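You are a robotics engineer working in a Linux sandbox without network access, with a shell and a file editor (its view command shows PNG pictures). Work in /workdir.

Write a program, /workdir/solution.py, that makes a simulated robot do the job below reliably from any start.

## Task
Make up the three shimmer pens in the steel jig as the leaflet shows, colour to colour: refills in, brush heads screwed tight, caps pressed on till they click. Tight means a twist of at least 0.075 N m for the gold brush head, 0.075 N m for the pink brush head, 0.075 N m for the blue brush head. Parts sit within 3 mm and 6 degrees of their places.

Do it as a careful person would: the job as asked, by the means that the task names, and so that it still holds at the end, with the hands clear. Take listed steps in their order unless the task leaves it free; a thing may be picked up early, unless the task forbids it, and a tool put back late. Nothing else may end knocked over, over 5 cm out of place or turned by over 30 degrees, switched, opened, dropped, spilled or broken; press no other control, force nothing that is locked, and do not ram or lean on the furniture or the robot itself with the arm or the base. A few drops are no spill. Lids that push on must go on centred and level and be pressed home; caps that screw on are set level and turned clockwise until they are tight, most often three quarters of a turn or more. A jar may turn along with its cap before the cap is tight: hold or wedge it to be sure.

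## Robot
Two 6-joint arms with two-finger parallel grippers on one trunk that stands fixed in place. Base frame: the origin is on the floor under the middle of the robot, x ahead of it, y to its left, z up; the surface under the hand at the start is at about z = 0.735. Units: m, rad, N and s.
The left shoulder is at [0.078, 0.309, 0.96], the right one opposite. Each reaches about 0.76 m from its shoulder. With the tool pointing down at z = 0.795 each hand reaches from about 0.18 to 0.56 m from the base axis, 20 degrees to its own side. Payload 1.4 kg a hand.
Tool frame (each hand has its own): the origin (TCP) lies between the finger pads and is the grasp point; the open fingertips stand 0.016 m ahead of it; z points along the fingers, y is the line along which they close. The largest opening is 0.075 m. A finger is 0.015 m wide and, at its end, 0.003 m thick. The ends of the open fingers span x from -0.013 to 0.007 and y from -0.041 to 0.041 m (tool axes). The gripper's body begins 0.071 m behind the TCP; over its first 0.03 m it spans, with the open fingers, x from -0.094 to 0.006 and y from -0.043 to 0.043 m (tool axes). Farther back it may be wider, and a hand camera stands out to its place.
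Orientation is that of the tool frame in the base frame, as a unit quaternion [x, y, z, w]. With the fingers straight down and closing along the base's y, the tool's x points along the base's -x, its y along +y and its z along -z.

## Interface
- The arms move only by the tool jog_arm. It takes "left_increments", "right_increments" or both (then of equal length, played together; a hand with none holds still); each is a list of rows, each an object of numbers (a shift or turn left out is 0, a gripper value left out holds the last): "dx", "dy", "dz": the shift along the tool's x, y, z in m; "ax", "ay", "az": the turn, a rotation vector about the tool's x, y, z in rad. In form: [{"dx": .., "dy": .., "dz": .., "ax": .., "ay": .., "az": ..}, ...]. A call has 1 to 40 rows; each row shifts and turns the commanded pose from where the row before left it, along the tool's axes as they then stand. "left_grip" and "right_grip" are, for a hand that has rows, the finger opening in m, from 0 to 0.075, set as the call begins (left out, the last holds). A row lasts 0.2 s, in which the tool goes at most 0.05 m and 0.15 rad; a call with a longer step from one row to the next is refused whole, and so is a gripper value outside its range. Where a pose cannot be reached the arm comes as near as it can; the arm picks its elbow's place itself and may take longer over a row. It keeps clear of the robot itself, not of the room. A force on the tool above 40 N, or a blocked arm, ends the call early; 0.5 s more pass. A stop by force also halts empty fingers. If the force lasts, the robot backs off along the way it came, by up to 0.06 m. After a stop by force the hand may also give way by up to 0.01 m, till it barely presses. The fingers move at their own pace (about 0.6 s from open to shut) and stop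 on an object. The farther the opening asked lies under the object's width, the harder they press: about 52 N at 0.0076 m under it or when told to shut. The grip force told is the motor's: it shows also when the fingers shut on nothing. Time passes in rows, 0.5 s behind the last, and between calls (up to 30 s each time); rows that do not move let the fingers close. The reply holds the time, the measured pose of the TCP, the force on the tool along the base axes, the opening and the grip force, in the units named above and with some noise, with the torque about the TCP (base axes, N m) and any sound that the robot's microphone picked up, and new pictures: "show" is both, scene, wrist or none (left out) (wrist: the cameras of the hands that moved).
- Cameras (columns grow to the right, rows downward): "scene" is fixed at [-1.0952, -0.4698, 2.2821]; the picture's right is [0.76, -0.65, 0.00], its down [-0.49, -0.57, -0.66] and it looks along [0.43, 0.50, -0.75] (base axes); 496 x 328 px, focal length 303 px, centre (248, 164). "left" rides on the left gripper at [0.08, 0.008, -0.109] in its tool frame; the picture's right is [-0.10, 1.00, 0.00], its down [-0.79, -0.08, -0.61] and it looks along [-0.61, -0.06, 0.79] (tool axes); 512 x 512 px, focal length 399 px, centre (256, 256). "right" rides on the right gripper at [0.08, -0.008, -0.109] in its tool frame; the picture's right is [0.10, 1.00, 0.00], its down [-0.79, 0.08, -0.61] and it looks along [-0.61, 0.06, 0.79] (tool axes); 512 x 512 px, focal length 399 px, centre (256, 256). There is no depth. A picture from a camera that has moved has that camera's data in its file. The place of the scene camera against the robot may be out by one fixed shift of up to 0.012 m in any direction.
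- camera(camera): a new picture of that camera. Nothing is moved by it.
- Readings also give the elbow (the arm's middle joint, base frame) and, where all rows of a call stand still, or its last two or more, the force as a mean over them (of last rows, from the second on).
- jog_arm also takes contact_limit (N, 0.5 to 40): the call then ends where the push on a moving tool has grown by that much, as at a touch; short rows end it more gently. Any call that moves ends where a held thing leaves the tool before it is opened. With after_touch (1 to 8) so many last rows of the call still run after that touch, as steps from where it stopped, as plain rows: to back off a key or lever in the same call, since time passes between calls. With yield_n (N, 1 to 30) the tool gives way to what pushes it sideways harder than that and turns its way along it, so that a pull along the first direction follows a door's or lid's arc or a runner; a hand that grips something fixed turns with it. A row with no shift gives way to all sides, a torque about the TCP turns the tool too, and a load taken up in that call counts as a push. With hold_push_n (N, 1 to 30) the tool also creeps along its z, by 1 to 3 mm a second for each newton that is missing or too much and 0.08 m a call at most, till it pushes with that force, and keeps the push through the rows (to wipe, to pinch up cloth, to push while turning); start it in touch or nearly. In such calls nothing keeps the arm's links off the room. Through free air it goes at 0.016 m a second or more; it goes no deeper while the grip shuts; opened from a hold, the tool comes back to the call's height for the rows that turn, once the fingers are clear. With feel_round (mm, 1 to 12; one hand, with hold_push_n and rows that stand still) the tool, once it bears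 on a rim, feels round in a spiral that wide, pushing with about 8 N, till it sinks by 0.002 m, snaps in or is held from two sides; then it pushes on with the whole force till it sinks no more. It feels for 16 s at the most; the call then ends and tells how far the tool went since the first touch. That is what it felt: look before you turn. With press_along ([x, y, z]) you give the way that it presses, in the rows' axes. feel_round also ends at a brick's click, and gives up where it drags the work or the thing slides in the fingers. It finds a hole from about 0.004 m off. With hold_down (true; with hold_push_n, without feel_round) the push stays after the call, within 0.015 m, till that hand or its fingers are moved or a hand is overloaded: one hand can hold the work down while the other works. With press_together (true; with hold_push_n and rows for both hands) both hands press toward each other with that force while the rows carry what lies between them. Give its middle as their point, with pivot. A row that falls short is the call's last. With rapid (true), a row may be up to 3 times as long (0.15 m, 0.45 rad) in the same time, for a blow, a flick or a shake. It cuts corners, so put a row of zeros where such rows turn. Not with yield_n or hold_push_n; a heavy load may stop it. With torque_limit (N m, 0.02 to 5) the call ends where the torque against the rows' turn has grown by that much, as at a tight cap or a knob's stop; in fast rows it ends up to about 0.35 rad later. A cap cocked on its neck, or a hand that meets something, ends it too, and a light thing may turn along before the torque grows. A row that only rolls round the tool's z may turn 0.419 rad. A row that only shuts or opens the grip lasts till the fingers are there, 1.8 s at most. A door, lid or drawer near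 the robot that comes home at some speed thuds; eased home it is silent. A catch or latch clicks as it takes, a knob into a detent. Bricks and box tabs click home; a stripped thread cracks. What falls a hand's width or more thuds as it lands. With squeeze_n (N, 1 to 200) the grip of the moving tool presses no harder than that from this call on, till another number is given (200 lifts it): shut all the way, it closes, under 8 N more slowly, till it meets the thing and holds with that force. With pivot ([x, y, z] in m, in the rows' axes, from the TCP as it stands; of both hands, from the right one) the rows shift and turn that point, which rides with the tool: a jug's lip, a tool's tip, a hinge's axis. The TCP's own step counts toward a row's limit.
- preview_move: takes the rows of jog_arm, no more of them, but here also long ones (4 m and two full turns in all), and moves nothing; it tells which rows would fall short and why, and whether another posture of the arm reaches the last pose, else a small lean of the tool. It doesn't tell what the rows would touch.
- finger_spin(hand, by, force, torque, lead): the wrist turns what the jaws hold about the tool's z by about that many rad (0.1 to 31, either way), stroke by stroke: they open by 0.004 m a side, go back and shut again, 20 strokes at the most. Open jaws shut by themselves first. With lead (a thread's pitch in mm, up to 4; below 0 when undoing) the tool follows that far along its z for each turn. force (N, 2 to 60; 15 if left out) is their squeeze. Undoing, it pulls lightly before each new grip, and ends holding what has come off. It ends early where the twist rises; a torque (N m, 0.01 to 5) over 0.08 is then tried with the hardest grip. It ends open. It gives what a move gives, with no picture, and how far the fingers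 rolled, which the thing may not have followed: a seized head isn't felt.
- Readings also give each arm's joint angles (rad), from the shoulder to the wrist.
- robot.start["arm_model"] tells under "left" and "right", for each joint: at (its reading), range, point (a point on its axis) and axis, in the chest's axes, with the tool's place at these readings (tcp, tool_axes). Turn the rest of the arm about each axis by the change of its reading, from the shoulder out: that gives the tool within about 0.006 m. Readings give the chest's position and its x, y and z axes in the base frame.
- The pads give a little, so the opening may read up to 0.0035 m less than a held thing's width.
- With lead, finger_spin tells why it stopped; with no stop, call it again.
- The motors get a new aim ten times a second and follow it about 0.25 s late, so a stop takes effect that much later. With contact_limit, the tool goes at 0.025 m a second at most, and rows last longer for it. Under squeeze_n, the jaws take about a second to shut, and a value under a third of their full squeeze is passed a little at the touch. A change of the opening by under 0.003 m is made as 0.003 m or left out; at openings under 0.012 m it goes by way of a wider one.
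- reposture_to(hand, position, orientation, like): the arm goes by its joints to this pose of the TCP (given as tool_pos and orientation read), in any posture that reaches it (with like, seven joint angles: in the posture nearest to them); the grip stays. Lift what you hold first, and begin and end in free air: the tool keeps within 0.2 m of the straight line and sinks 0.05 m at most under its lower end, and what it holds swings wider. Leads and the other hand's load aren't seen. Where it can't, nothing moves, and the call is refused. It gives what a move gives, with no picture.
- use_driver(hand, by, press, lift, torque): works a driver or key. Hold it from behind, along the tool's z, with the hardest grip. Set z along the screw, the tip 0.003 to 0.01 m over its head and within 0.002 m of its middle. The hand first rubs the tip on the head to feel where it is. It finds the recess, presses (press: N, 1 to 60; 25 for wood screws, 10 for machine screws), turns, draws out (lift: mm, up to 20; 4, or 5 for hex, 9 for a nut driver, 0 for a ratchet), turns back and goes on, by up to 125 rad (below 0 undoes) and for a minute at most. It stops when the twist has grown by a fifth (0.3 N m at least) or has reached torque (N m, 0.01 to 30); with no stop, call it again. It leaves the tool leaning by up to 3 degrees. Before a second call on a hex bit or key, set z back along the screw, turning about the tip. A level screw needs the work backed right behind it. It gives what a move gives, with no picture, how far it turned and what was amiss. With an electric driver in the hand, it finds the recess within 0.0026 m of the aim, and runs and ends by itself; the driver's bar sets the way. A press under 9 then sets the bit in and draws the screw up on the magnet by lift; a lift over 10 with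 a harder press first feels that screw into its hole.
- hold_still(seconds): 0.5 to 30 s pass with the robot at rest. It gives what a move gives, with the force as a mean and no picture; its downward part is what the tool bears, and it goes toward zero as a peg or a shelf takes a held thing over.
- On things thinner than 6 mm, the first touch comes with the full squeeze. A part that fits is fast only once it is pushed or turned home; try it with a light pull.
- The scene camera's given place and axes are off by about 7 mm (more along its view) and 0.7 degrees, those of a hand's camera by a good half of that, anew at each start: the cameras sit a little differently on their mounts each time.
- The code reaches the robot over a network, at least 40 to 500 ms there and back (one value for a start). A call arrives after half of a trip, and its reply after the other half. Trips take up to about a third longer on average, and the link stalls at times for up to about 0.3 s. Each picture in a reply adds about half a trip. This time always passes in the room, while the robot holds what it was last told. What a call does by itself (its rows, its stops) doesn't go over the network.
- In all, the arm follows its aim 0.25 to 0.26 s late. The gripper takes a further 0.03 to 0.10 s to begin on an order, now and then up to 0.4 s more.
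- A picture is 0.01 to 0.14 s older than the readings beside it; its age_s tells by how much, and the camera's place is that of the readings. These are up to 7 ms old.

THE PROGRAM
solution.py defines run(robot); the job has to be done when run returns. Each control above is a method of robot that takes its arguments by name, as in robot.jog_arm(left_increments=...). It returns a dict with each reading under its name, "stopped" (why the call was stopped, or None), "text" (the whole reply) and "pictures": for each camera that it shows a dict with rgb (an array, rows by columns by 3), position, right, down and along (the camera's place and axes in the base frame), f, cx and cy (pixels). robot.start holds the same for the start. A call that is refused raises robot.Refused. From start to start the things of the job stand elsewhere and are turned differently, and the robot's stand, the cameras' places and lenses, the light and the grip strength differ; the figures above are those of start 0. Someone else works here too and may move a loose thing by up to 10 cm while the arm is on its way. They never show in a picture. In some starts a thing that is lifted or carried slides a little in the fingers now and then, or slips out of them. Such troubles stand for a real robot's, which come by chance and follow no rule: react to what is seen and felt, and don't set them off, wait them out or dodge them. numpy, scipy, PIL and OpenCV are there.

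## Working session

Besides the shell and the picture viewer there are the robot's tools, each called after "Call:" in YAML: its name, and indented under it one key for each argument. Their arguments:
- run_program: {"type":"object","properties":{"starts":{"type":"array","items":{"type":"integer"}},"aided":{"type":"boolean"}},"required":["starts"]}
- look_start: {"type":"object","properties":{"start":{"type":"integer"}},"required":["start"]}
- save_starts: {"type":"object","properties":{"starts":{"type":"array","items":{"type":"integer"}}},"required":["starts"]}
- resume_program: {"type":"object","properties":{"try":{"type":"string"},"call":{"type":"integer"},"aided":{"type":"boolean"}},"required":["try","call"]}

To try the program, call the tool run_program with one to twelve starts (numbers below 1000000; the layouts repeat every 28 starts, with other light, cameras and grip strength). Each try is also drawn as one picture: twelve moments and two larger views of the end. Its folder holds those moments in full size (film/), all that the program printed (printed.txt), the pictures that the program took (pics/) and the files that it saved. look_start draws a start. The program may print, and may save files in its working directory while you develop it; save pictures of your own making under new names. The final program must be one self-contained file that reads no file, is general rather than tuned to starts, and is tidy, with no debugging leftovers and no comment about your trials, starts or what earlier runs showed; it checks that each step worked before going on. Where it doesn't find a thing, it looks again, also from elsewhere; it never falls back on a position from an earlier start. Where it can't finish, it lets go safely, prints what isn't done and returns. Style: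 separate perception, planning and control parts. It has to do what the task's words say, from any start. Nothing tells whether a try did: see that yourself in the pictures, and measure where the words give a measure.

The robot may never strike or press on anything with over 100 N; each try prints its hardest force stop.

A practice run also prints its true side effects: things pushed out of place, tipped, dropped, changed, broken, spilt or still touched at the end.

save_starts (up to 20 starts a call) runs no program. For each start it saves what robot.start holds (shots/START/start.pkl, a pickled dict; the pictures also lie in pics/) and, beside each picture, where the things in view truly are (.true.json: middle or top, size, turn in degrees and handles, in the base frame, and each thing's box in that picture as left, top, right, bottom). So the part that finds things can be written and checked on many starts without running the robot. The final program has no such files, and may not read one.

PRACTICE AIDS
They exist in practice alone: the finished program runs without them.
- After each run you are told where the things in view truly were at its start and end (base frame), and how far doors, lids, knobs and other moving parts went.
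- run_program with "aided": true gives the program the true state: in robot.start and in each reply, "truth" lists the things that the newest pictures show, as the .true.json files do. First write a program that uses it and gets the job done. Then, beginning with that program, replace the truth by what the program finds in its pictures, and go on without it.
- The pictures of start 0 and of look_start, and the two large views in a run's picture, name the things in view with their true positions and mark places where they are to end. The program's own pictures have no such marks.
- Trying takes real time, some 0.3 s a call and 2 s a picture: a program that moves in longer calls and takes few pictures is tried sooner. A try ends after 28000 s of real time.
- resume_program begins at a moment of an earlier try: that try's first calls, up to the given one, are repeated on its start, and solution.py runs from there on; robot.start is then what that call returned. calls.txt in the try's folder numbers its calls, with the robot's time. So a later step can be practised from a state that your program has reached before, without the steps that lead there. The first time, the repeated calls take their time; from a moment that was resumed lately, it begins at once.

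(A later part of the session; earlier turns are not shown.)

```bash
cd /workdir && cat dev/src/04_perception.py
```

```text
# ======================================================================================
# Perception
# ======================================================================================

MAT_RGB = np.array([104.0, 125.0, 106.0])


def sample(image, uv):
    """Bilinear values at picture points; a pixel's middle is at +0.5."""
    flat = np.asarray(uv, np.float32).reshape(-1, 2) - 0.5
    padded = np.vstack([flat, np.zeros((-len(flat) % 512, 2), np.float32)]).reshape(-1, 512, 2)
    values = cv2.remap(image, padded[..., 0], padded[..., 1], cv2.INTER_LINEAR,
                       borderMode=cv2.BORDER_REPLICATE)
    return values.reshape((-1,) + image.shape[2:])[:len(flat)].reshape(uv.shape[:-1] + image.shape[2:])


def ramp(value, low, high):
    return np.clip((value - low) / (high - low), 0, 1)


def paint_likeness(rgb, paint):
    """From 0 to 1: how much white-balanced colours look like a paint."""
    r, g, b = np.moveaxis(rgb, -1, 0)
    top = rgb.max(axis=-1) + 6
    if paint == "blue":
        like = ramp((b - r) / top, 0.1, 0.26) * ramp((b - g) / top, 0.0, 0.08)
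    elif paint == "pink":
        like = ramp((r - g) / top, 0.14, 0.28) * ramp((b - g) / top, -0.17, -0.08)
    elif paint == "gold":
        like = ramp((g - b) / top, 0.33, 0.4) * ramp((r - g) / top, -0.02, 0.08)
    elif paint == "mat":
        like = ramp((g - r) / top, 0.05, 0.1) * ramp((g - b) / top, 0.04, 0.09)
    elif paint == "dark":
        return ramp(top, 105, 70)
    elif paint == "black":
        return ramp(top, 91, 66)
    else:
        like = ramp((top - 6 - rgb.min(axis=-1)) / top, 0.24, 0.14) * ramp(top, 60, 95)
    return like * ramp(top, 22, 40)


def picture_pose(picture):
    axes = np.column_stack([picture["right"], picture["down"], picture["along"]])
    return pose(picture["position"], Rotation.from_matrix(axes).as_matrix())


class View:
    """One hand picture with the camera's true pose in the world."""

    def __init__(self, picture, camera):
        self.rgb = picture["rgb"].astype(np.float32)
        self.focal = picture["f"]
        self.centre = np.array([picture["cx"], picture["cy"]])
        self.size = np.array(self.rgb.shape[1::-1])
        self.camera = camera
        self.hands = []
        self.on_grid = False
        self._maps = {}

    @property
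    def eye(self):
        return self.camera[:3, 3]

    def move(self, shift):
        self.camera = shifted(self.camera, shift)
        self.hands = [(piece, shifted(where, shift)) for piece, where in self.hands]

    def project(self, points):
        local = (points - self.eye) @ self.camera[:3, :3]
        return local[..., :2] / np.maximum(local[..., 2:], 1e-3) * self.focal + self.centre

    def own_rays(self, uv):
        return np.c_[(uv - self.centre) / self.focal, np.ones(len(uv))]

    def on_plane(self, uv, z):
        rays = self.own_rays(uv) @ self.camera[:3, :3].T
        return self.eye + rays * ((z - self.eye[2]) / np.minimum(rays[:, 2:], -1e-6))

    def within(self, uv, margin=2):
        return ((uv > margin) & (uv < self.size - margin)).all(axis=-1)

    def paint_map(self, paint):
        if paint not in self._maps:
            like = paint_likeness(cv2.GaussianBlur(self.rgb, (0, 0), 0.7), paint)
            self._maps[paint] = like.astype(np.float32)
        return self._maps[paint]

    def open_map(self):
        """1 where no hand is in the way."""
        if "open" not in self._maps:
            mask = np.ones(self.size[::-1], np.uint8)
            for piece, where in self.hands:
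                points = apply(where, piece.points)
                if ((points - self.eye) @ self.camera[:3, 2]).min() > 0.01:
                    cv2.fillConvexPoly(mask, cv2.convexHull(self.project(points).astype(np.int32)), 0)
            mask[[0, -1]] = mask[:, [0, -1]] = 0
            self._maps["open"] = cv2.erode(mask, np.ones((5, 5), np.uint8)).astype(np.float32)
        return self._maps["open"]


# ---- the camera's pose from the mat's grid ----

def grid_ridges(rgb):
    """Points on thin bright lines over green, their normals, and the green beside them."""
    grey = cv2.GaussianBlur(rgb.mean(axis=2), (0, 0), 1.1)
    gx, gy = cv2.Sobel(grey, -1, 1, 0, ksize=1) / 2, cv2.Sobel(grey, -1, 0, 1, ksize=1) / 2
    xx, yy = cv2.Sobel(grey, -1, 2, 0, ksize=1), cv2.Sobel(grey, -1, 0, 2, ksize=1)
    xy = cv2.Sobel(gx, -1, 0, 1, ksize=1) / 2
    root = np.hypot(xx - yy, 2 * xy)
    across, along = (xx + yy - root) / 2, (xx + yy + root) / 2
    ridge = (across < -1.0) & (np.abs(along) < -0.5 * across)
    ridge[:4] = ridge[-4:] = ridge[:, :4] = ridge[:, -4:] = False
    v, u = np.nonzero(ridge)
    if len(u) < 100:
        return None
    angle = np.arctan2(*[cv2.GaussianBlur(c * ridge, (0, 0), 2.2)[v, u] for c in (-2 * xy, yy - xx)]) / 2
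    normal = np.c_[np.cos(angle), np.sin(angle)]
    offset = normal * (-(gx[v, u] * normal[:, 0] + gy[v, u] * normal[:, 1]) / across[v, u])[:, None]
    uv = np.c_[u, v] + 0.5 + offset
    smooth = cv2.GaussianBlur(rgb, (0, 0), 0.9)
    sides = sample(smooth, np.array([uv + 3.5 * normal, uv - 3.5 * normal]))
    r, g, b = np.moveaxis(sides, -1, 0)
    level = sides.mean(axis=2)
    keep = (((g > 1.05 * r + 2) & (g > 0.85 * b) & (g > 30)).all(axis=0) & (np.abs(offset) <= 0.55).all(axis=1)
            & (np.abs(level[0] - level[1]) < 0.8 * (grey[v, u] - level.mean(axis=0)) + 2))
    uv, normal, green = uv[keep], normal[keep], sides.mean(axis=0)[keep]
    if len(uv) < 100:
        return None
    i, j = cKDTree(uv).query_pairs(16, output_type="ndarray").T
    alike = np.abs((normal[i] * normal[j]).sum(axis=1)) > 0.93
    i, j = np.r_[i[alike], j[alike]], np.r_[j[alike], i[alike]]
    dx, dy = (uv[j] - uv[i]).T
    for width in (2.2, 0.9):
        inside = np.abs(dx * normal[i, 0] + dy * normal[i, 1]) < width
        n, sx, sy, xx, yy, xy = [np.bincount(i, inside * term, len(uv))
                                 for term in (1.0, dx, dy, dx * dx, dy * dy, dx * dy)]
        xx, yy, xy = xx - sx * sx / (n + 1), yy - sy * sy / (n + 1), xy - sx * sy / (n + 1)
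        angle = np.arctan2(2 * xy, xx - yy) / 2
        normal = np.c_[-np.sin(angle), np.cos(angle)]
    long = xx + yy > 300
    return uv[long], normal[long], green[long]


def weighted_step(jacobian, residual, weight, damping):
    weighted = (jacobian * weight[:, None]).T
    information = weighted @ jacobian + damping
    return -np.linalg.solve(information, weighted @ residual), information


def locate_on_grid(view):
    """The camera pose nearest to the view's own that fits the grid, how sure it is (m), and the
    mat's colour; or None."""
    found = grid_ridges(view.rgb)
    if found is None or len(found[0]) < 200:
        return None
    uv, normal, green = found
    rays = view.own_rays(uv)
    planes = unit(np.cross(rays, np.c_[-normal[:, 1], normal[:, 0], np.zeros(len(uv))]))
    R, eye = view.camera[:3, :3], view.eye.copy()
    for scale in (0.2, 0.12, 0.08, 0.05, 0.03, 0.02, 0.015, 0.015):
        world = planes @ R.T
        runs = (np.abs(world[:, 1]) < np.abs(world[:, 0])).astype(int)
        miss = world[np.arange(len(runs)), runs]
        step, _ = weighted_step(np.cross(world, np.eye(3)[runs]), miss,
                                (1 + (miss / scale) ** 2) ** -2, 0.03 * np.eye(3))
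        R = rot(step) @ R
    keep = (np.abs(miss) < 0.05) & (rays @ R[2] < -0.15)
    rays, runs, green = rays[keep], runs[keep], green[keep]
    if np.bincount(runs, minlength=2).min() < 40:
        return None
    crossed, index, lines = 1 - runs, np.arange(len(runs)), np.eye(3)[runs]
    world = unit(rays @ R.T)
    slope, weight = world[index, crossed] / -world[:, 2], world[:, 2] ** 4
    heights = eye[2] - MAT_Z + np.arange(-0.025, 0.025, 0.0007)
    waves = np.array([np.exp(2j * np.pi / GRID_PITCH * np.outer(heights, slope[own])) @ weight[own]
                      / weight[own].sum() for own in (crossed == 0, crossed == 1)])
    best = np.abs(waves).sum(axis=0).argmax()
    eye = np.r_[-np.angle(waves[:, best]) * GRID_PITCH / (2 * np.pi), heights[best] + MAT_Z]
    for scale in (4, 3, 2, 1.5, 1, 0.7, 0.5, 0.4, 0.4, 0.4):
        world = rays @ R.T
        to_line = world * ((MAT_Z - eye[2]) / world[:, 2:])
        to_line[index, crossed] -= wrap((eye + to_line)[index, crossed], GRID_PITCH)
        plane = np.cross(to_line, lines)
        per_pixel = np.linalg.norm((plane @ R)[:, :2], axis=1) / view.focal
        miss = (plane * world).sum(axis=1) / per_pixel
        jacobian = np.c_[np.cross(world, lines), np.cross(world, plane)] / per_pixel[:, None]
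        step, information = weighted_step(jacobian, miss, (1 + (miss / scale) ** 2) ** -2, 10 * np.eye(6))
        eye, R = eye + step[:3], rot(step[3:]) @ R
    fits = np.abs(miss) < 0.7
    if min(fits[runs == 0].mean(), fits[runs == 1].mean()) < 0.75:
        return None
    eye[:2] = view.eye[:2] + wrap(eye[:2] - view.eye[:2], GRID_PITCH)
    doubt = np.sqrt(np.trace(np.linalg.inv(information)[:3, :3]))
    return pose(eye, R), doubt, np.median(green[fits], axis=0)


# ---- fitting outlines to edges ----

def find_edges(view, uv, normal, reach, paint):
    """How far along each outward normal the edge of a paint lies, and whether one was found."""
    steps = np.arange(-reach - 2.5, reach + 2.6, 0.5)
    tangent = np.c_[-normal[:, 1], normal[:, 0]]
    line = uv[:, None] + steps[:, None] * normal[:, None]
    profile = np.mean([sample(view.rgb, line + k * tangent[:, None]) for k in (-1, 0, 1)], axis=0)
    change = profile[:, 2:] - profile[:, :-2]
    grey = change.mean(axis=2, keepdims=True)
    strength = np.sqrt(grey[..., 0] ** 2 + 1.5 * ((change - grey) ** 2).sum(axis=2))
    like = paint_likeness(profile, paint)
    middle, offsets = strength[:, 4:-4], steps[5:-5]
    before = np.maximum(like[:, 1:-9], like[:, :-10])
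    after = np.minimum(like[:, 9:-1], like[:, 10:])
    peak = (middle >= strength[:, 3:-5]) & (middle >= strength[:, 5:-3])
    score = peak * np.sqrt(middle) * np.maximum(before - 0.8 * after, 0) * np.exp(-0.5 * (offsets / reach) ** 2)
    best, rows = score.argmax(axis=1), np.arange(len(uv))
    around = np.arange(-2, 3)
    mass = np.maximum(strength[rows[:, None], best[:, None] + 4 + around] - 0.5 * middle[rows, best, None], 0)
    return offsets[best] + 0.5 * (mass @ around) / (mass.sum(axis=1) + 1e-6), score[rows, best] > 0.9


def along_segments(view, starts, ends, spacing):
    """Points spaced evenly in the picture along a chain of segments, with their normals."""
    span = view.project(ends) - view.project(starts)
    lengths = np.linalg.norm(span, axis=1)
    edges = np.r_[0, np.cumsum(lengths)]
    marks = np.arange(spacing / 2, min(edges[-1], 4000), spacing)
    i = np.searchsorted(edges, marks) - 1
    share = ((marks - edges[i]) / lengths[i])[:, None]
    return starts[i] + share * (ends[i] - starts[i]), unit(span[i] @ [[0, -1], [1, 0]])


def unhidden(view, points, blockers):
    """Which points the view shows; blockers are (piece, pose, margin)."""
    seen = view.within(view.project(points), 6)
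    for piece, where, grow in blockers:
        if seen.any():
            local = inv(where)
            seen[seen] = ~piece.hides(apply(local, view.eye), apply(local, points[seen]), grow)
    return seen


def outline(view, piece, where, blockers):
    """Points on a piece's outline that the view can see, with their outward normals."""
    points = apply(where, piece.points)
    hull = points[cv2.convexHull(view.project(points).astype(np.float32), returnPoints=False)[:, 0]]
    points, normals = along_segments(view, hull, np.roll(hull, -1, axis=0), 2.5)
    seen = unhidden(view, points, [b for b in blockers if b[0] is not piece or b[1] is not where])
    return points[seen], normals[seen]


@dataclass
class Fit:
    pose: np.ndarray
    support: float
    count: int
    doubt: np.ndarray


def fit_pose(marks, start, spread, pivot, reaches):
    """Move a thing from 'start' till its marks lie on edges in the pictures.

    marks(pose) lists (view, points, normals, paint). 'spread' says how far the thing may shift
    and turn about the pivot, along and about the world's axes, as six figures or a covariance.
    """
    spread = np.asarray(spread, float)
    prior = np.linalg.inv(spread) if spread.ndim == 2 else np.diag(spread ** -2)
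    twist, where, information = np.zeros(6), start, prior
    support = count = 0
    for reach in reaches:
        rows, gaps, asked = [], [], 0
        for view, points, normals, paint in marks(where):
            asked += len(points)
            if not len(points):
                continue
            gap, found = find_edges(view, view.project(points), normals, reach, paint)
            local = (points - view.eye) @ view.camera[:3, :3]
            pull = np.c_[normals, -(normals * local[:, :2]).sum(axis=1) / local[:, 2]]
            pull = (pull * view.focal / local[:, 2:]) @ view.camera[:3, :3].T
            rows.append(np.c_[pull, np.cross(points - pivot - twist[:3], pull), np.ones(len(pull))][found])
            gaps.append(gap[found])
        if sum(map(len, gaps)) < 8:
            return Fit(start, 0.0, 0, np.linalg.inv(prior))
        rows, gaps = np.vstack(rows), np.concatenate(gaps)
        step, full_prior = np.zeros(7), np.diag(np.r_[np.zeros(6), 0.1 ** -2])
        full_prior[:6, :6] = prior
        for scale in (reach, reach / 2, max(reach / 4, 0.5), max(reach / 6, 0.5)):
            weighted = rows.T * (1 + ((gaps - rows @ step) / scale) ** 2) ** -2 / 0.8 ** 2
            information = weighted @ rows + full_prior
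            step = np.linalg.solve(information, weighted @ gaps - full_prior @ np.r_[twist, 0])
        twist = twist + step[:6]
        where = shifted(turned(start, twist[3:], pivot), twist[:3])
        count = int((np.abs(gaps - rows @ step) < 1.0).sum())
        support = count / asked
    return Fit(where, support, count, np.linalg.inv(information)[:6, :6])


def fit_part(part, views, spread, blockers=(), reaches=(7, 4, 2.5, 2), pivot=None):
    """Fit a part's outline in some views; blockers are the solids that may hide it."""
    def marks(where):
        own = [(piece, where, -0.0001) for piece in part.kind.pieces]
        others = [(piece, at, 0.0005) for piece, at in blockers]
        for view in views:
            hands = [(piece, at, 0.0) for piece, at in view.hands]
            for piece in part.kind.pieces:
                if piece.paint != "metal":
                    paint = part.colour if piece.paint == "body" else piece.paint
                    yield view, *outline(view, piece, where, own + others + hands), paint
    return fit_pose(marks, part.pose, spread, part.middle if pivot is None else pivot, reaches)


def fit_mount(shots, mount):
    """The camera's pose in the tool frame, from (picture, opening) pairs that show bare fingers."""
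    views = [(View(picture, mount), opening) for picture, opening in shots]

    def marks(where):
        for view, opening in views:
            for sign in (-1, 1):
                edges = apply(where, (FINGER_EDGES + opening / 2 * Y) * (1, sign, 1))
                for edge in edges:
                    margin = 0.12 * (edge[1] - edge[0])
                    points, normals = along_segments(view, edge[:1] + margin, edge[1:] - margin, 2.0)
                    seen = view.within(view.project(points), 12)
                    yield view, points[seen], -sign * normals[seen], "black"
    fit = fit_pose(marks, np.eye(4), [0.004] * 3 + [0.006] * 3, mount[:3, 3], (24, 14, 8, 4, 2.5, 2))
    return inv(fit.pose) @ mount, fit.support


# ---- the jig and the mat ----

PLAN_CORNER, PLAN_STEP, PLAN_SHAPE = np.array([0.2, -0.7]), 0.002, (290, 700)


def plan_map(views, paint, z):
    """A paint's likeness over a level plane as the views show it, and how many show each place."""
    cells = np.moveaxis(np.indices(PLAN_SHAPE), 0, -1)
    points = np.dstack([PLAN_CORNER + PLAN_STEP * cells, np.full(PLAN_SHAPE, z)])
    total, seen = np.zeros(PLAN_SHAPE, np.float32), np.zeros(PLAN_SHAPE, np.float32)
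    for view in views:
        uv = view.project(points)
        shown = sample(view.open_map(), uv)
        total += shown * sample(view.paint_map(paint), uv)
        seen += shown
    return total / np.maximum(seen, 1), seen


def peaks(field, least):
    """The places of a plan map's tops."""
    field = cv2.GaussianBlur(field, (0, 0), 3)
    cells = np.argwhere((field >= cv2.dilate(field, np.ones((11, 11)))) & (field > least))
    return PLAN_CORNER + PLAN_STEP * cells[np.argsort(-field[tuple(cells.T)])[:12]]


def fit_jig(jig, views, spread, blockers=(), reaches=(9, 5, 2.5, 2)):
    """Fit the rims of the jig's colour tags and the near rims of its sockets."""
    def marks(where):
        for view in views:
            hiding = [(*solid, 0.001) for solid in list(blockers) + view.hands]
            for colour, y in jig.sockets.items():
                tag, rim = apply(where, TAG_CORNERS + y * Y), apply(where, SOCKET_CORNERS + y * Y)
                after = np.roll(rim, -1, axis=0)
                near = unit(rim + after - 2 * rim.mean(axis=0)) @ unit(view.eye - rim[0]) > 0.2
                for starts, ends, paint in ((tag[:-1], tag[1:], colour), (rim[near], after[near], "dark")):
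                    points, normals = along_segments(view, starts, ends, 2.5)
                    seen = unhidden(view, points, hiding)
                    yield view, points[seen], normals[seen], paint
    return fit_pose(marks, jig.pose, spread, jig.pose[:3, 3], reaches)


def find_jig(views, blockers=()):
    """The jig, known by its three tags in a row with a socket beside each; or None."""
    top = MAT_Z + JIG_HEIGHT
    tags = [peaks(plan_map(views, colour, top)[0], 0.3) for colour in COLOURS]
    best = None
    for places in itertools.product(*tags):
        places = np.array(places)
        middle = places.mean(axis=0)
        along = np.linalg.svd(places - middle)[2][0]
        steps = np.round((places - middle) @ along / SOCKET_PITCH)
        if sorted(steps) != [-1, 0, 1] or np.abs(middle + SOCKET_PITCH * np.outer(steps, along) - places).max() > 0.009:
            continue
        for sign in (-1, 1):
            turn = rot((azimuth(sign * along) - np.pi / 2) * Z)
            jig = Jig(pose(np.r_[middle, top] - turn @ TAG_CORNERS.mean(axis=0), turn),
                      dict(zip(COLOURS, sign * steps * SOCKET_PITCH)))
            fit = fit_jig(jig, views, [0.01, 0.01, 0.0003, 0.001, 0.001, 0.1], blockers, (14, 9, 5, 2.5, 2))
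            if fit.support > 0.55 and (best is None or fit.count > best[0]):
                best = fit.count, Jig(fit.pose, jig.sockets)


def find_mat(views):
    """The mat, as far as the views show it."""
    green, seen = plan_map(views, "mat", MAT_Z)
    green = cv2.morphologyEx(((green > 0.6) & (seen >= 1)).astype(np.uint8), cv2.MORPH_OPEN, np.ones((5, 5), np.uint8))
    extent = []
    for axis in (0, 1):
        lines = np.nonzero(green.sum(axis=1 - axis) >= 12)[0]
        extent.append(PLAN_CORNER[axis] + PLAN_STEP * (lines[[0, -1]] + (-1, 1)))
    return Mat(*np.transpose(extent))


# ---- the parts ----

def likeness(views, kind, colour, origins, axes):
    """How well parts so placed would explain the paints seen, about 0 to 1, and how much of
    them is seen, in whole views."""
    step = 1 + len(kind.heights) // 16
    heights, radii, paints = kind.heights[::step], kind.radii[::step], kind.paints[::step]
    body, count = paints == "body", len(heights)
    across = np.r_[-0.6 * radii, 0 * radii, 0.6 * radii, -radii - 0.003, radii + 0.003, np.tile([-0.5, 0, 0.5], 2) * kind.radius]
    inside = np.arange(len(across)) < 3 * count
    own = np.r_[np.tile(body, 3), np.zeros(2 * count + 6, bool)]
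    white = np.r_[np.zeros(count, bool), paints == "white", np.zeros(3 * count + 6, bool)]
    groups = np.array([own, white, inside & ~own, ~inside], np.float32)
    groups[3, -6:] = 2.0
    sums, weights, shown = 0.0, 0.0, 0.0
    for view in views:
        sight = view.eye - origins - axes * kind.length / 2
        distance = np.linalg.norm(sight, axis=1, keepdims=True)
        near = np.minimum(0.3 / distance, 1.5) * ramp(distance, 0.52, 0.42)
        cosine = np.abs((unit(sight) * axes).sum(axis=1, keepdims=True))
        beyond = (0.003 + radii[[0, -1]] * cosine) / np.sqrt(np.maximum(1 - cosine ** 2, 0.1))
        along = np.hstack([np.tile(heights, (len(origins), 5)),
                           np.repeat((0, kind.length) + beyond * (-1, 1), 3, axis=1)])
        uv = view.project(origins[:, None] + along[..., None] * axes[:, None]
                          + across[:, None] * unit(np.cross(axes, sight))[:, None])
        racked = (axes[:, 2:] > 0.9) & (origins[:, 2:] + along < MAT_Z + 0.027) & (kind.length > 0.06)
        seen = sample(view.open_map(), uv) * near * ~racked
        like = sample(view.paint_map(colour), uv) * seen
        terms = like @ groups.T
        if white.any():
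            terms[:, 1] = (sample(view.paint_map("white"), uv[:, white]) * seen[:, white]).sum(axis=1)
        sums, weights, shown = sums + terms, weights + seen @ groups.T, shown + seen.mean(axis=1)
    shares = sums / (weights + 0.3)
    worth = np.array([1.0 - 0.15 * white.any(), 0.15, -0.25, -0.9])
    return shares @ worth, shown


def guesses(views, kind, colour, mat, around, count):
    """The likeliest ways in which a part may lie or stand, within (place, radius) if given."""
    anchor = 0.013 if kind is HEAD else kind.length / 2
    pitches = (0.0, -16 * DEG) if kind is HEAD else (0.0,)
    lying = [heading(yaw) * np.cos(pitch) + np.sin(pitch) * Z
             for pitch in pitches for yaw in np.arange(0, 2 * np.pi, 10 * DEG if kind.length > 0.06 else 15 * DEG)]
    origins, axes = [], []
    for height, ways, thin in ((kind.radius, lying, 2), (anchor, [Z, -Z][:1 + (kind is CAP)], 1)):
        cells = np.argwhere(plan_map(views, colour, MAT_Z + height)[0][::thin, ::thin] > 0.45) * thin
        places = PLAN_CORNER + PLAN_STEP * cells
        places = places[places[:, 0] < mat.high[0]]
        if around:
            places = places[np.linalg.norm(places - around[0][:2], axis=1) < around[1]]
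        places = np.c_[places, mat.floor(places) + height]
        origins += [places - anchor * way for way in ways]
        axes += [np.tile(way, (len(places), 1)) for way in ways]
    origins, axes = np.vstack(origins), np.vstack(axes)
    if not len(origins):
        return []
    score, shown = np.hstack([likeness(views, kind, colour, origins[i:i + 4000], axes[i:i + 4000])
                              for i in range(0, len(origins), 4000)])
    score, found = score * ramp(shown, -0.4, min(1.2, 0.5 * len(views))), []
    while len(found) < count and score.max() > 0.3:
        i = score.argmax()
        found.append(Part(kind, colour, axis_pose(origins[i], axes[i])))
        score[(np.linalg.norm(origins - origins[i], axis=1) < 0.025) & (axes @ axes[i] > 0.7)] = 0
    return found


def free_spread(part, shift, rise, tilt):
    """How far a part may be off: round ones cannot be seen to turn about their axis."""
    spin = np.outer(part.axis, part.axis)
    spread = np.diag(np.r_[shift, shift, rise, 0, 0, 0] ** 2)
    spread[3:, 3:] = tilt ** 2 * (np.eye(3) - spin) + (0.25 if part.kind.sides == 6 else 1e-4) ** 2 * spin
    return spread


def resting_spread(part, shift, turn):
    """The same for a part at rest, whose height and slope a single view would only spoil."""
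    return free_spread(part, shift, 0.0005, 0.01) if part.upright else [shift, shift, 0.0001, 0.002, 0.002, turn]


def band_evidence(views, cap):
    """From -1 to 1: whether a cap shows its metal band at the end where it should be."""
    total, weight = 0.0, 1e-3
    for view in views:
        sight = view.eye - cap.middle
        side = np.cross(cap.axis, unit(sight))
        angles = np.linspace(-0.9, 0.9, 7)[:, None]
        ring = CAP.radius * (np.cos(angles) * np.cross(unit(side), cap.axis) + np.sin(angles) * unit(side))
        uv = view.project(np.array([cap.at(0.004) + ring, cap.at(CAP.length - 0.004) + ring]))
        seen = sample(view.open_map(), uv).prod(axis=0) * (side @ side) * (0.2 / np.linalg.norm(sight)) ** 2
        band, body = sample(view.paint_map(cap.colour), uv)
        total, weight = total + (body - band) @ seen, weight + seen.sum()
    return total / (weight + 1)


def presence(views, part):
    """About 0 to 1: how surely the views show a part where it is thought to be."""
    score, shown = likeness(views, part.kind, part.colour, part.pose[None, :3, 3], part.axis[None])
    return score[0] * ramp(shown[0], -0.4, min(1.2, 0.5 * len(views)))


def find_in_hand(views, part, tool):
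    """The likeliest pose of a part that may have slid and tipped between the fingers."""
    closing, pinch = tool[:3, 1], part.at((apply(tool, 0.008 * Z) - part.at(0)) @ part.axis)
    tips, along, aside = np.array(list(itertools.product(
        np.arange(-32, 33, 4) * DEG, np.arange(-0.016, 0.0161, 0.002), np.arange(-0.008, 0.0081, 0.002)))).T
    turns = Rotation.from_rotvec(np.outer(tips, closing))
    axes = turns.apply(part.axis.copy())
    origins = pinch + turns.apply(part.at(0) - pinch) + along[:, None] * axes + aside[:, None] * np.cross(axes, closing)
    score = likeness(views, part.kind, part.colour, origins, axes)[0]
    best = np.argmax(score - 0.1 * np.abs(tips) - 3 * np.hypot(along, aside))
    return pose(origins[best], turns[best].as_matrix() @ part.pose[:3, :3])


def sightings(views, kind, colour, mat, blockers=(), around=None):
    """The places where a part may be, as (quality, part), the best first."""
    found = []
    for part in guesses(views, kind, colour, mat, around, 4):
        useful = [view for view in views if sample(view.open_map(), view.project(part.middle[None]))[0] > 0.5]
        useful = sorted(useful, key=lambda view: np.linalg.norm(view.eye - part.middle))[:4]
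        if kind is BARREL:
            spun = [Part(kind, colour, part.pose @ pose(rotation=rot(k * 20 * DEG * Z))) for k in range(3)]
            part = max(spun, key=lambda p: fit_part(p, useful, free_spread(p, 0.003, 0.0005, 0.02), blockers, (5, 2.5)).count)
        fit = fit_part(part, useful, free_spread(part, 0.004, 0.002, 0.15), blockers)
        part.pose = fit.pose
        balls = part.balls()
        grounded = abs((balls[:, 2] - balls[:, 3]).min() - mat.floor(part.middle)) < 0.008
        banded = 0.15 * (band_evidence(useful, part) - 0.3) if kind is CAP else 0.0
        found.append(((presence(views, part) * (0.5 + 0.5 * fit.support) + banded) * grounded, part))
    return sorted(found, key=lambda sighting: -sighting[0])


def overlap(one, other):
    a, b = one.balls(), other.balls()
    return (np.linalg.norm(a[:, None, :3] - b[:, :3], axis=2) < 0.6 * (a[:, 3:] + b[:, 3])).any()


def find_parts(views, kinds, colour, mat, known=(), blockers=(), around=None):
    """The parts of one colour that best explain the views together, beside those known."""
    options = [[(quality, part) for quality, part in sightings(views, kind, colour, mat, blockers, around)
                if quality > 0.4 and not any(overlap(part, other) for other in known)] + [(0.25, None)]
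               for kind in kinds]
    trace('options', colour, [[(round(float(q), 2), p and (p.middle[:2] * 1e3).round().tolist()) for q, p in o[:-1]] for o in options])  # DEV
    fitting = [choice for choice in itertools.product(*options)
               if not any(a and b and overlap(a, b) for (_, a), (_, b) in itertools.combinations(choice, 2))]
    return [part for _, part in max(fitting, key=lambda choice: sum(q for q, _ in choice)) if part]
```

```bash
cd /workdir && cat dev/src/05_planning.py
```

```text
# ======================================================================================
# Planning
# ======================================================================================

def along_edges(piece, spacing):
    """Points spaced along the edges of a piece with few corners."""
    on_plane = np.abs(piece.points @ piece.planes[:, :3].T + piece.planes[:, 3]) < 1e-5
    points = []
    for i, j in itertools.combinations(range(len(piece.points)), 2):
        if (on_plane[i] & on_plane[j]).sum() >= 2:
            a, b = piece.points[[i, j]]
            points.append(np.linspace(a, b, int(np.linalg.norm(b - a) / spacing) + 2))
    return np.unique(np.vstack(points).round(5), axis=0)


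BODY_POINTS = np.vstack([along_edges(piece, 0.015) for piece in HAND_BODY])
FINGER_POINTS = np.vstack([along_edges(piece, 0.008) for piece in FINGERS[1]])


def hand_points(opening):
    finger = FINGER_POINTS + opening / 2 * Y
    return np.vstack([BODY_POINTS, finger, finger * (1, -1, 1)])


def arm_balls(arm, q):
    """An arm's forearm and wrist as a row of balls."""
    tool, joints, _ = arm.chain.frames(q)
    joints = apply(arm.calibration.tool(q) @ inv(tool), joints)
    middles = np.vstack([np.linspace(joints[2], joints[3], 6), joints[4], joints[5]])
    return np.c_[middles, np.full(len(middles), 0.045)]


class Space:
    """What an arm has to keep clear of; others are (arm, joint readings, opening)."""
    ARM_MARGIN = 0.03

    def __init__(self, mat, parts, solids, others=()):
        self.mat, self.solids = mat, solids
        balls = [np.zeros((0, 4))] + [part.balls() for part in parts]
        for arm, q, opening in others:
            points = apply(arm.calibration.tool(q), hand_points(opening)[::2])
            balls.append(np.vstack([np.c_[points, np.zeros(len(points))], arm_balls(arm, q)])
                         + (0, 0, 0, self.ARM_MARGIN))
        self.balls = np.vstack(balls)

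    def hand_gap(self, tool, opening):
        """The least distance between a hand and anything; its fingertips may come near the floor."""
        own = hand_points(opening)
        points = apply(tool, own)
        gaps = [(points[:, 2] - self.mat.floor(points, 0.003) + 0.008 * ramp(own[:, 2], -0.03, 0.0)).min()]
        gaps += [piece.distance(apply(inv(where), points)).min() for piece, where in self.solids]
        local = apply(inv(tool), self.balls[:, :3])
        near = np.linalg.norm(local + 0.08 * Z, axis=1) < 0.25
        if near.any():
            gaps += [(piece.distance(local[near] - where[:3, 3]) - self.balls[near, 3]).min()
                     for piece, where in hand_solids(np.eye(4), opening)]
        return min(gaps)

    def balls_gap(self, balls, floor=True):
        middles, radii = balls[:, :3], balls[:, 3]
        gaps = [(middles[:, 2] - radii - self.mat.floor(middles, 0.01)).min() if floor else 1.0]
        gaps += [(piece.distance(apply(inv(where), middles)) - radii).min() for piece, where in self.solids]
        if len(self.balls):
            gaps.append((cdist(middles, self.balls[:, :3]) - radii[:, None] - self.balls[:, 3]).min())
        return min(gaps)

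    def gap(self, arm, q, opening, load=None):
        """The same for a whole arm with its load, a part placed in the tool frame."""
        tool, balls = arm.calibration.tool(q), arm_balls(arm, q)
        if load:
            balls = np.vstack([balls, load.moved(tool).balls()])
        return min(self.hand_gap(tool, opening), self.balls_gap(balls))


def reach(arm, tool, room=0.04):
    """Joint readings for a tool pose with some room left to move, or None."""
    if np.linalg.norm(apply(tool, arm.chain.wrist_in_tool) - arm.chain.points[1]) > 0.6:
        return None
    q = arm.calibration.joints(tool)
    return q if q is not None and arm.chain.room(q) > room else None


def line(arm, start, end, step):
    """Joint readings along a straight way of the tool, or None."""
    gap = pose_gap(start, end)
    count = int((np.linalg.norm(gap[:3]) + 0.15 * np.linalg.norm(gap[3:])) / step) + 1
    path = [reach(arm, blend(start, end, (k + 1) / count), 0.0) for k in range(count)]
    return None if any(q is None for q in path) else path


def route(arm, start, goal, space, opening, load=None):
    """The shortest of some ways through the joints' space that keeps clear, or None."""
    def between(a, b):
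        return np.linspace(a, b, int(np.abs(b - a).max() / 0.04) + 2)[1:]

    def risen(q):
        tool = arm.calibration.tool(q)
        inward = unit((arm.chain.points[0] - tool[:3, 3]) * (1, 1, 0))
        shifts = [0.04 * Z, -0.05 * tool[:3, 2], 0.09 * Z + 0.02 * inward, 0.14 * Z + 0.07 * inward]
        found = [reach(arm, shifted(tool, shift), 0.0) for shift in shifts]
        return [[q]] + [[q, above] for above in found if above is not None]

    @functools.cache
    def least_gap(a, b):
        return min(space.gap(arm, q, opening, load) for q in between(np.array(a), np.array(b)))

    high = np.r_[(start[0] + goal[0]) / 2, 0.1, 1.5, 1.0, arm.chain.rest[4], 0.0]
    ends = [min(0.02, space.gap(arm, q, opening, load)) for q in (start, goal)]
    ways = [(first, middle, last[::-1]) for first in risen(start) for last in risen(goal) for middle in ([], [high])]
    ways.sort(key=lambda way: np.abs(np.diff(sum(way, []), axis=0)).max(axis=1).sum())
    for wanted in (0.016, 0.008):
        for first, middle, last in ways:
            stops = first + middle + last
            needs = np.full(len(stops) - 1, wanted)
            needs[0] = min(needs[0], ends[0] - 0.001) if len(first) > 1 or len(stops) == 2 else wanted
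            needs[-1] = min(needs[-1], ends[1] - 0.001) if len(last) > 1 or len(stops) == 2 else needs[-1]
            if all(least_gap(tuple(a), tuple(b)) >= need for a, b, need in zip(stops, stops[1:], needs)):
                return stops[1:]
    return None


def fewest_turns(effect, gap, scatter, within):
    """Joint turns that close a gap, by as few joints as pays: each one that moves adds its scatter."""
    levers = np.linalg.norm(effect, axis=0)

    def trial(joints):
        turns = np.zeros(6)
        turns[joints] = np.linalg.lstsq(effect[:, joints], gap, rcond=None)[0]
        left = np.linalg.norm(gap - effect @ turns)
        return np.hypot(left, np.linalg.norm((levers * (scatter + 0.35 * np.abs(turns)))[joints])), left, joints, turns

    cost, left, joints, turns = np.inf, np.inf, [], None
    while len(joints) < 6 and left > within:
        more = min((trial(joints + [joint]) for joint in range(6) if joint not in joints), key=lambda t: t[0])
        if more[0] > cost:
            break
        cost, left, joints, turns = more
    return turns


# ---- views ----

def viewing_pose(arm, target, bearing, slope, distance, row):
    """The tool pose whose camera looks along a bearing, so steeply down, and has the target so far
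    above its picture's middle (an angle)."""
    axes = tool_axes(bearing, 52 * DEG + row - slope) @ arm.mount[:3, :3]
    return pose(target - distance * (axes @ rot(row * X) @ Z), axes) @ inv(arm.mount)


def plan_view(arm, points, space, bearings, slope, distance, hiding=()):
    """Joint readings from which the camera sees some points about as wished, or None.

    'bearings' pairs each way of looking with what it costs, reckoned in degrees off the wish.
    """
    points = np.atleast_2d(points)
    choices = itertools.product(bearings, (0, -10, 10, -20, 20), (1.0, 1.2, 1.45), (15, 22, 8))
    for (bearing, _), tip, scale, row in sorted(choices, key=lambda c: c[0][1] + abs(c[1]) + 70 * c[2] + abs(c[3] - 15)):
        tool = viewing_pose(arm, points.mean(axis=0), bearing, slope + tip * DEG, distance * scale, row * DEG)
        eye = (tool @ arm.mount)[:3, 3]
        if any(piece.hides(apply(inv(where), eye), apply(inv(where), points)).any() for piece, where in hiding):
            continue
        q = reach(arm, tool)
        if q is not None and space.gap(arm, q, OPEN) > 0.018:
            return q
    return None


def about(bearing):
    return [(bearing + turn * DEG, abs(turn)) for turn in (0, 15, -15, 30, -30, 50, -50)]


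def across(bearing):
    """Ways of looking that cross a first one."""
    return [(bearing + turn * DEG, abs(abs(turn) - 90) ** 2 / 60) for turn in range(-150, 151, 12) if abs(turn) >= 30]


# ---- grips ----

@dataclass
class Style:
    """How a kind of part is held: so high up it, so far ahead of the TCP at least, coming in so wide open."""
    height: float
    depth: float
    opening: float


STYLES = {BARREL: Style(0.066, 0.002, 0.036), REFILL: Style(0.080, 0.009, 0.026),
          HEAD: Style(0.012, 0.008, 0.04), CAP: Style(0.024, 0.006, 0.04)}
APPROACH = 0.035
OVERHEAD = 0.018


@dataclass
class Hold:
    """A way to take a part: the tool's pose, and the part as it will then sit in the tool frame."""
    tool: np.ndarray
    opening: float
    load: Part
    cost: float = 0.0

    @property
    def lean(self):
        """The tool's lean once the part is held upright."""
        return np.arctan2(-self.load.axis[0], -self.load.axis[2])

    @property
    def lift(self):
        return 0.04 if self.load.moved(self.tool).upright else 0.025


def grasp_pose(point, bearing, lean, depth):
    return pose(point, tool_axes(bearing, lean)) @ pose(-depth * Z)


def spins(kind):
    return np.arange(0, 360, 60 if kind is BARREL else 10) * DEG


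def holds(part, mat, rough=False):
    """The ways to take a part. Rough ones, askew or by its ends, only serve to lay it elsewhere."""
    style = STYLES[part.kind]
    if abs(part.axis[2]) > 0.8:
        point = part.at(style.height) if part.axis[2] > 0 else part.middle
        for bearing, lean in itertools.product(azimuth(part.pose[:3, 0]) + spins(part.kind), range(10, 66, 5)):
            tool = grasp_pose(point, bearing, lean * DEG, style.depth)
            yield Hold(tool, style.opening, part.moved(inv(tool)), lean * DEG)
        return
    point = part.at(style.height) if not rough or part.kind is HEAD else part.middle
    turns = (0,) if not rough else (0, 90, 180, 270) if part.kind is CAP else (0, 180)
    skews = (0, 12, -12, 24, -24, 36, -36) if rough else (0,)
    for turn, skew, lean in itertools.product(turns, skews, range(-36, 53 if rough else 9, 4)):
        opening = min(OPEN, (part.kind.length + 0.022 if turn % 180 else style.opening) + 0.0004 * abs(skew))
        bearing = azimuth(part.axis) + turn * DEG
        tips = apply(grasp_pose(point, bearing + skew * DEG, lean * DEG, 0), hand_points(opening)[len(BODY_POINTS):])
        lack = 0.28 * part.kind.radius - (tips[:, 2] - mat.floor(tips, 0.002)).min()
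        depth = max(style.depth, lack / np.cos(lean * DEG))
        if depth < 0.0148:
            load = part.moved(inv(grasp_pose(point, bearing, lean * DEG, depth)))
            yield Hold(grasp_pose(point, bearing + skew * DEG, lean * DEG, depth), opening, load,
                       abs(skew) / 12 + 0.5 * bool(turn % 180) + rough * abs(lean - 10) * DEG)


def strain(arm, space, tools, opening):
    """From 0 up: how near these tool poses take the hand to things and the joints to their ends."""
    readings = []
    for tool in tools:
        readings.append(reach(arm, tool, 0.05))
        if readings[-1] is None:
            return np.inf
    gap = min(space.hand_gap(tool, opening) for tool in tools)
    if gap < 0.005:
        return np.inf
    room = min(arm.chain.room(q) for q in readings)
    yaw = abs(readings[0][4] - arm.chain.rest[4])
    return 120 * max(0.014 - gap, 0) + 6 * max(0.22 - room, 0) + 0.5 * yaw


def taking_strain(arm, space, hold):
    tools = [hold.tool, hold.tool @ pose(-APPROACH * Z), shifted(hold.tool, hold.lift * Z)]
    return hold.cost + strain(arm, space, tools, hold.opening)


def plan_placing(arm, space, load, socket):
    """The least strain of joining a held part to the pen in a socket, and the part's axes for it."""
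    fitting, options = FITTINGS[load.kind], []
    for spin in spins(load.kind):
        tool = socket @ pose(fitting.rest * Z, rot(spin * Z)) @ inv(load.pose)
        if tool[:3, 2] @ unit((socket[:3, 3] - arm.chain.points[0]) * (1, 1, 0)) > -0.05:
            above = shifted(tool, (fitting.mouths[0][0] + OVERHEAD - fitting.rest) * Z)
            options.append((strain(arm, space, [tool, above, tool @ pose(-APPROACH * Z)], STYLES[load.kind].opening),
                            socket[:3, :3] @ rot(spin * Z)))
    return min(options, key=lambda option: option[0], default=(np.inf, None))


class Fetching:
    """Plans how one arm gets a part in a grip that can seat it."""

    def __init__(self, arm, part, socket, space, pen_space):
        self.arm, self.part, self.socket, self.space, self.pen_space = arm, part, socket, space, pen_space
        self.placing = {}

    def direct(self, part):
        """The least strain of taking and seating a part that is so placed, and the hold for it."""
        best = np.inf, None
        for hold in holds(part, self.space.mat):
            if 8 * DEG < hold.lean < 79 * DEG:
                key = round(hold.lean / (2 * DEG))
                taking = taking_strain(self.arm, self.space, hold) if self.placing.get(key, 0) < np.inf else np.inf
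                if taking < best[0]:
                    if key not in self.placing:
                        self.placing[key] = (plan_placing(self.arm, self.pen_space, hold.load, self.socket)[0]
                                             + 1.5 * max(hold.lean - 60 * DEG, 0))
                    best = min(best, (taking + self.placing[key], hold), key=lambda option: option[0])
        return best

    def relay(self):
        """A hold, and a tool pose that lays the part where it can be taken directly; or None."""
        options = [(taking_strain(self.arm, self.space, hold), hold) for hold in holds(self.part, self.space.mat, True)]
        options = sorted((option for option in options if option[0] < np.inf), key=lambda option: option[0])
        for _, hold in options[:40:5]:
            tool = self.laying(hold.load, hold.opening)
            if tool is not None:
                return hold, tool
        return None

    def laying(self, load, opening):
        """The tool pose that best lays a held part on the mat for taking it again, or None."""
        mat, foot = self.space.mat, self.arm.chain.points[0]
        margin = load.kind.length / 2 + 0.008
        places = np.array(list(itertools.product(*[np.arange(low + margin, high - margin, 0.02)
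                                                   for low, high in zip(mat.low, mat.high)])))
        places = np.c_[places, np.full(len(places), MAT_Z + load.kind.radius + 0.0005)]
        spare = np.array([self.space.balls_gap(np.r_[place, 0.0][None], False) for place in places])
        distance = np.linalg.norm((places - foot)[:, :2], axis=1)
        order = np.argsort(distance + 0.1 * np.linalg.norm(places - self.part.middle, axis=1) - np.minimum(spare, 0.07))
        lean = 20 * DEG if abs(load.axis[1]) > 0.7 else -wrap(np.arctan2(load.axis[2], load.axis[0]), np.pi)
        found = []
        for place in [places[i] for i in order if spare[i] > 0.035 and distance[i] < 0.48][:30]:
            for turn in range(-100, 101, 25):
                tool = pose(rotation=tool_axes(azimuth(place - foot) + turn * DEG, lean))
                tool = shifted(tool, place - apply(tool, load.middle))
                laid = load.moved(tool)
                if self.space.balls_gap(laid.balls(), False) > 0.018:
                    cost = strain(self.arm, self.space, [tool, tool @ pose(-APPROACH * Z)], opening)
                    cost += self.direct(laid)[0] if cost < np.inf else 0
                    found += [(cost, tool)] if cost < np.inf else []
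            if len(found) >= 6:
                break
        return min(found, key=lambda option: option[0])[1] if found else None


# ---- working on a part that sits on its pen ----

@dataclass
class Working:
    """Fingers round an upright part, leaning so far, coming from a first bearing and turning to a last."""
    lean: float
    first: float
    last: float
    DEPTH = 0.007
    OPENING = 0.035

    def tool(self, point, share=0.0):
        return grasp_pose(point, self.first + share * (self.last - self.first), self.lean, self.DEPTH)


def plan_strokes(arm, space, point):
    """The cost and the way of the longest easy clockwise stroke about an upright axis."""
    bearings = azimuth(point - arm.chain.points[0]) + np.arange(60, -61, -7.5) * DEG
    best = np.inf, None
    for lean in np.arange(22, 55, 4) * DEG:
        tools = [grasp_pose(point, bearing, lean, Working.DEPTH) for bearing in bearings]
        easy = [strain(arm, space, [tool, tool @ pose(-APPROACH * Z)], Working.OPENING) < 1.6 for tool in tools]
        for good, run in itertools.groupby(range(len(easy)), easy.__getitem__):
            first, *_, last = 2 * list(run)
            sweep = bearings[first] - bearings[last]
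            if good and sweep > 25 * DEG and 1.5 * lean - sweep < best[0]:
                best = 1.5 * lean - sweep, Working(lean, bearings[first], bearings[last])
    return best


def plan_press(arm, space, point):
    """The cost and the way of a push straight down; the less the hand leans, the less its wrist gives."""
    best = np.inf, None
    for lean, turn in itertools.product(np.arange(12, 45, 3) * DEG, (0, 15, -15, 30, -30)):
        bearing = azimuth(point - arm.chain.points[0]) + turn * DEG
        tool = grasp_pose(point, bearing, lean, Working.DEPTH)
        cost = 6 * lean + strain(arm, space, [tool, tool @ pose(-APPROACH * Z)], Working.OPENING)
        if cost < best[0]:
            best = cost, Working(lean, bearing, bearing)
    return best
```

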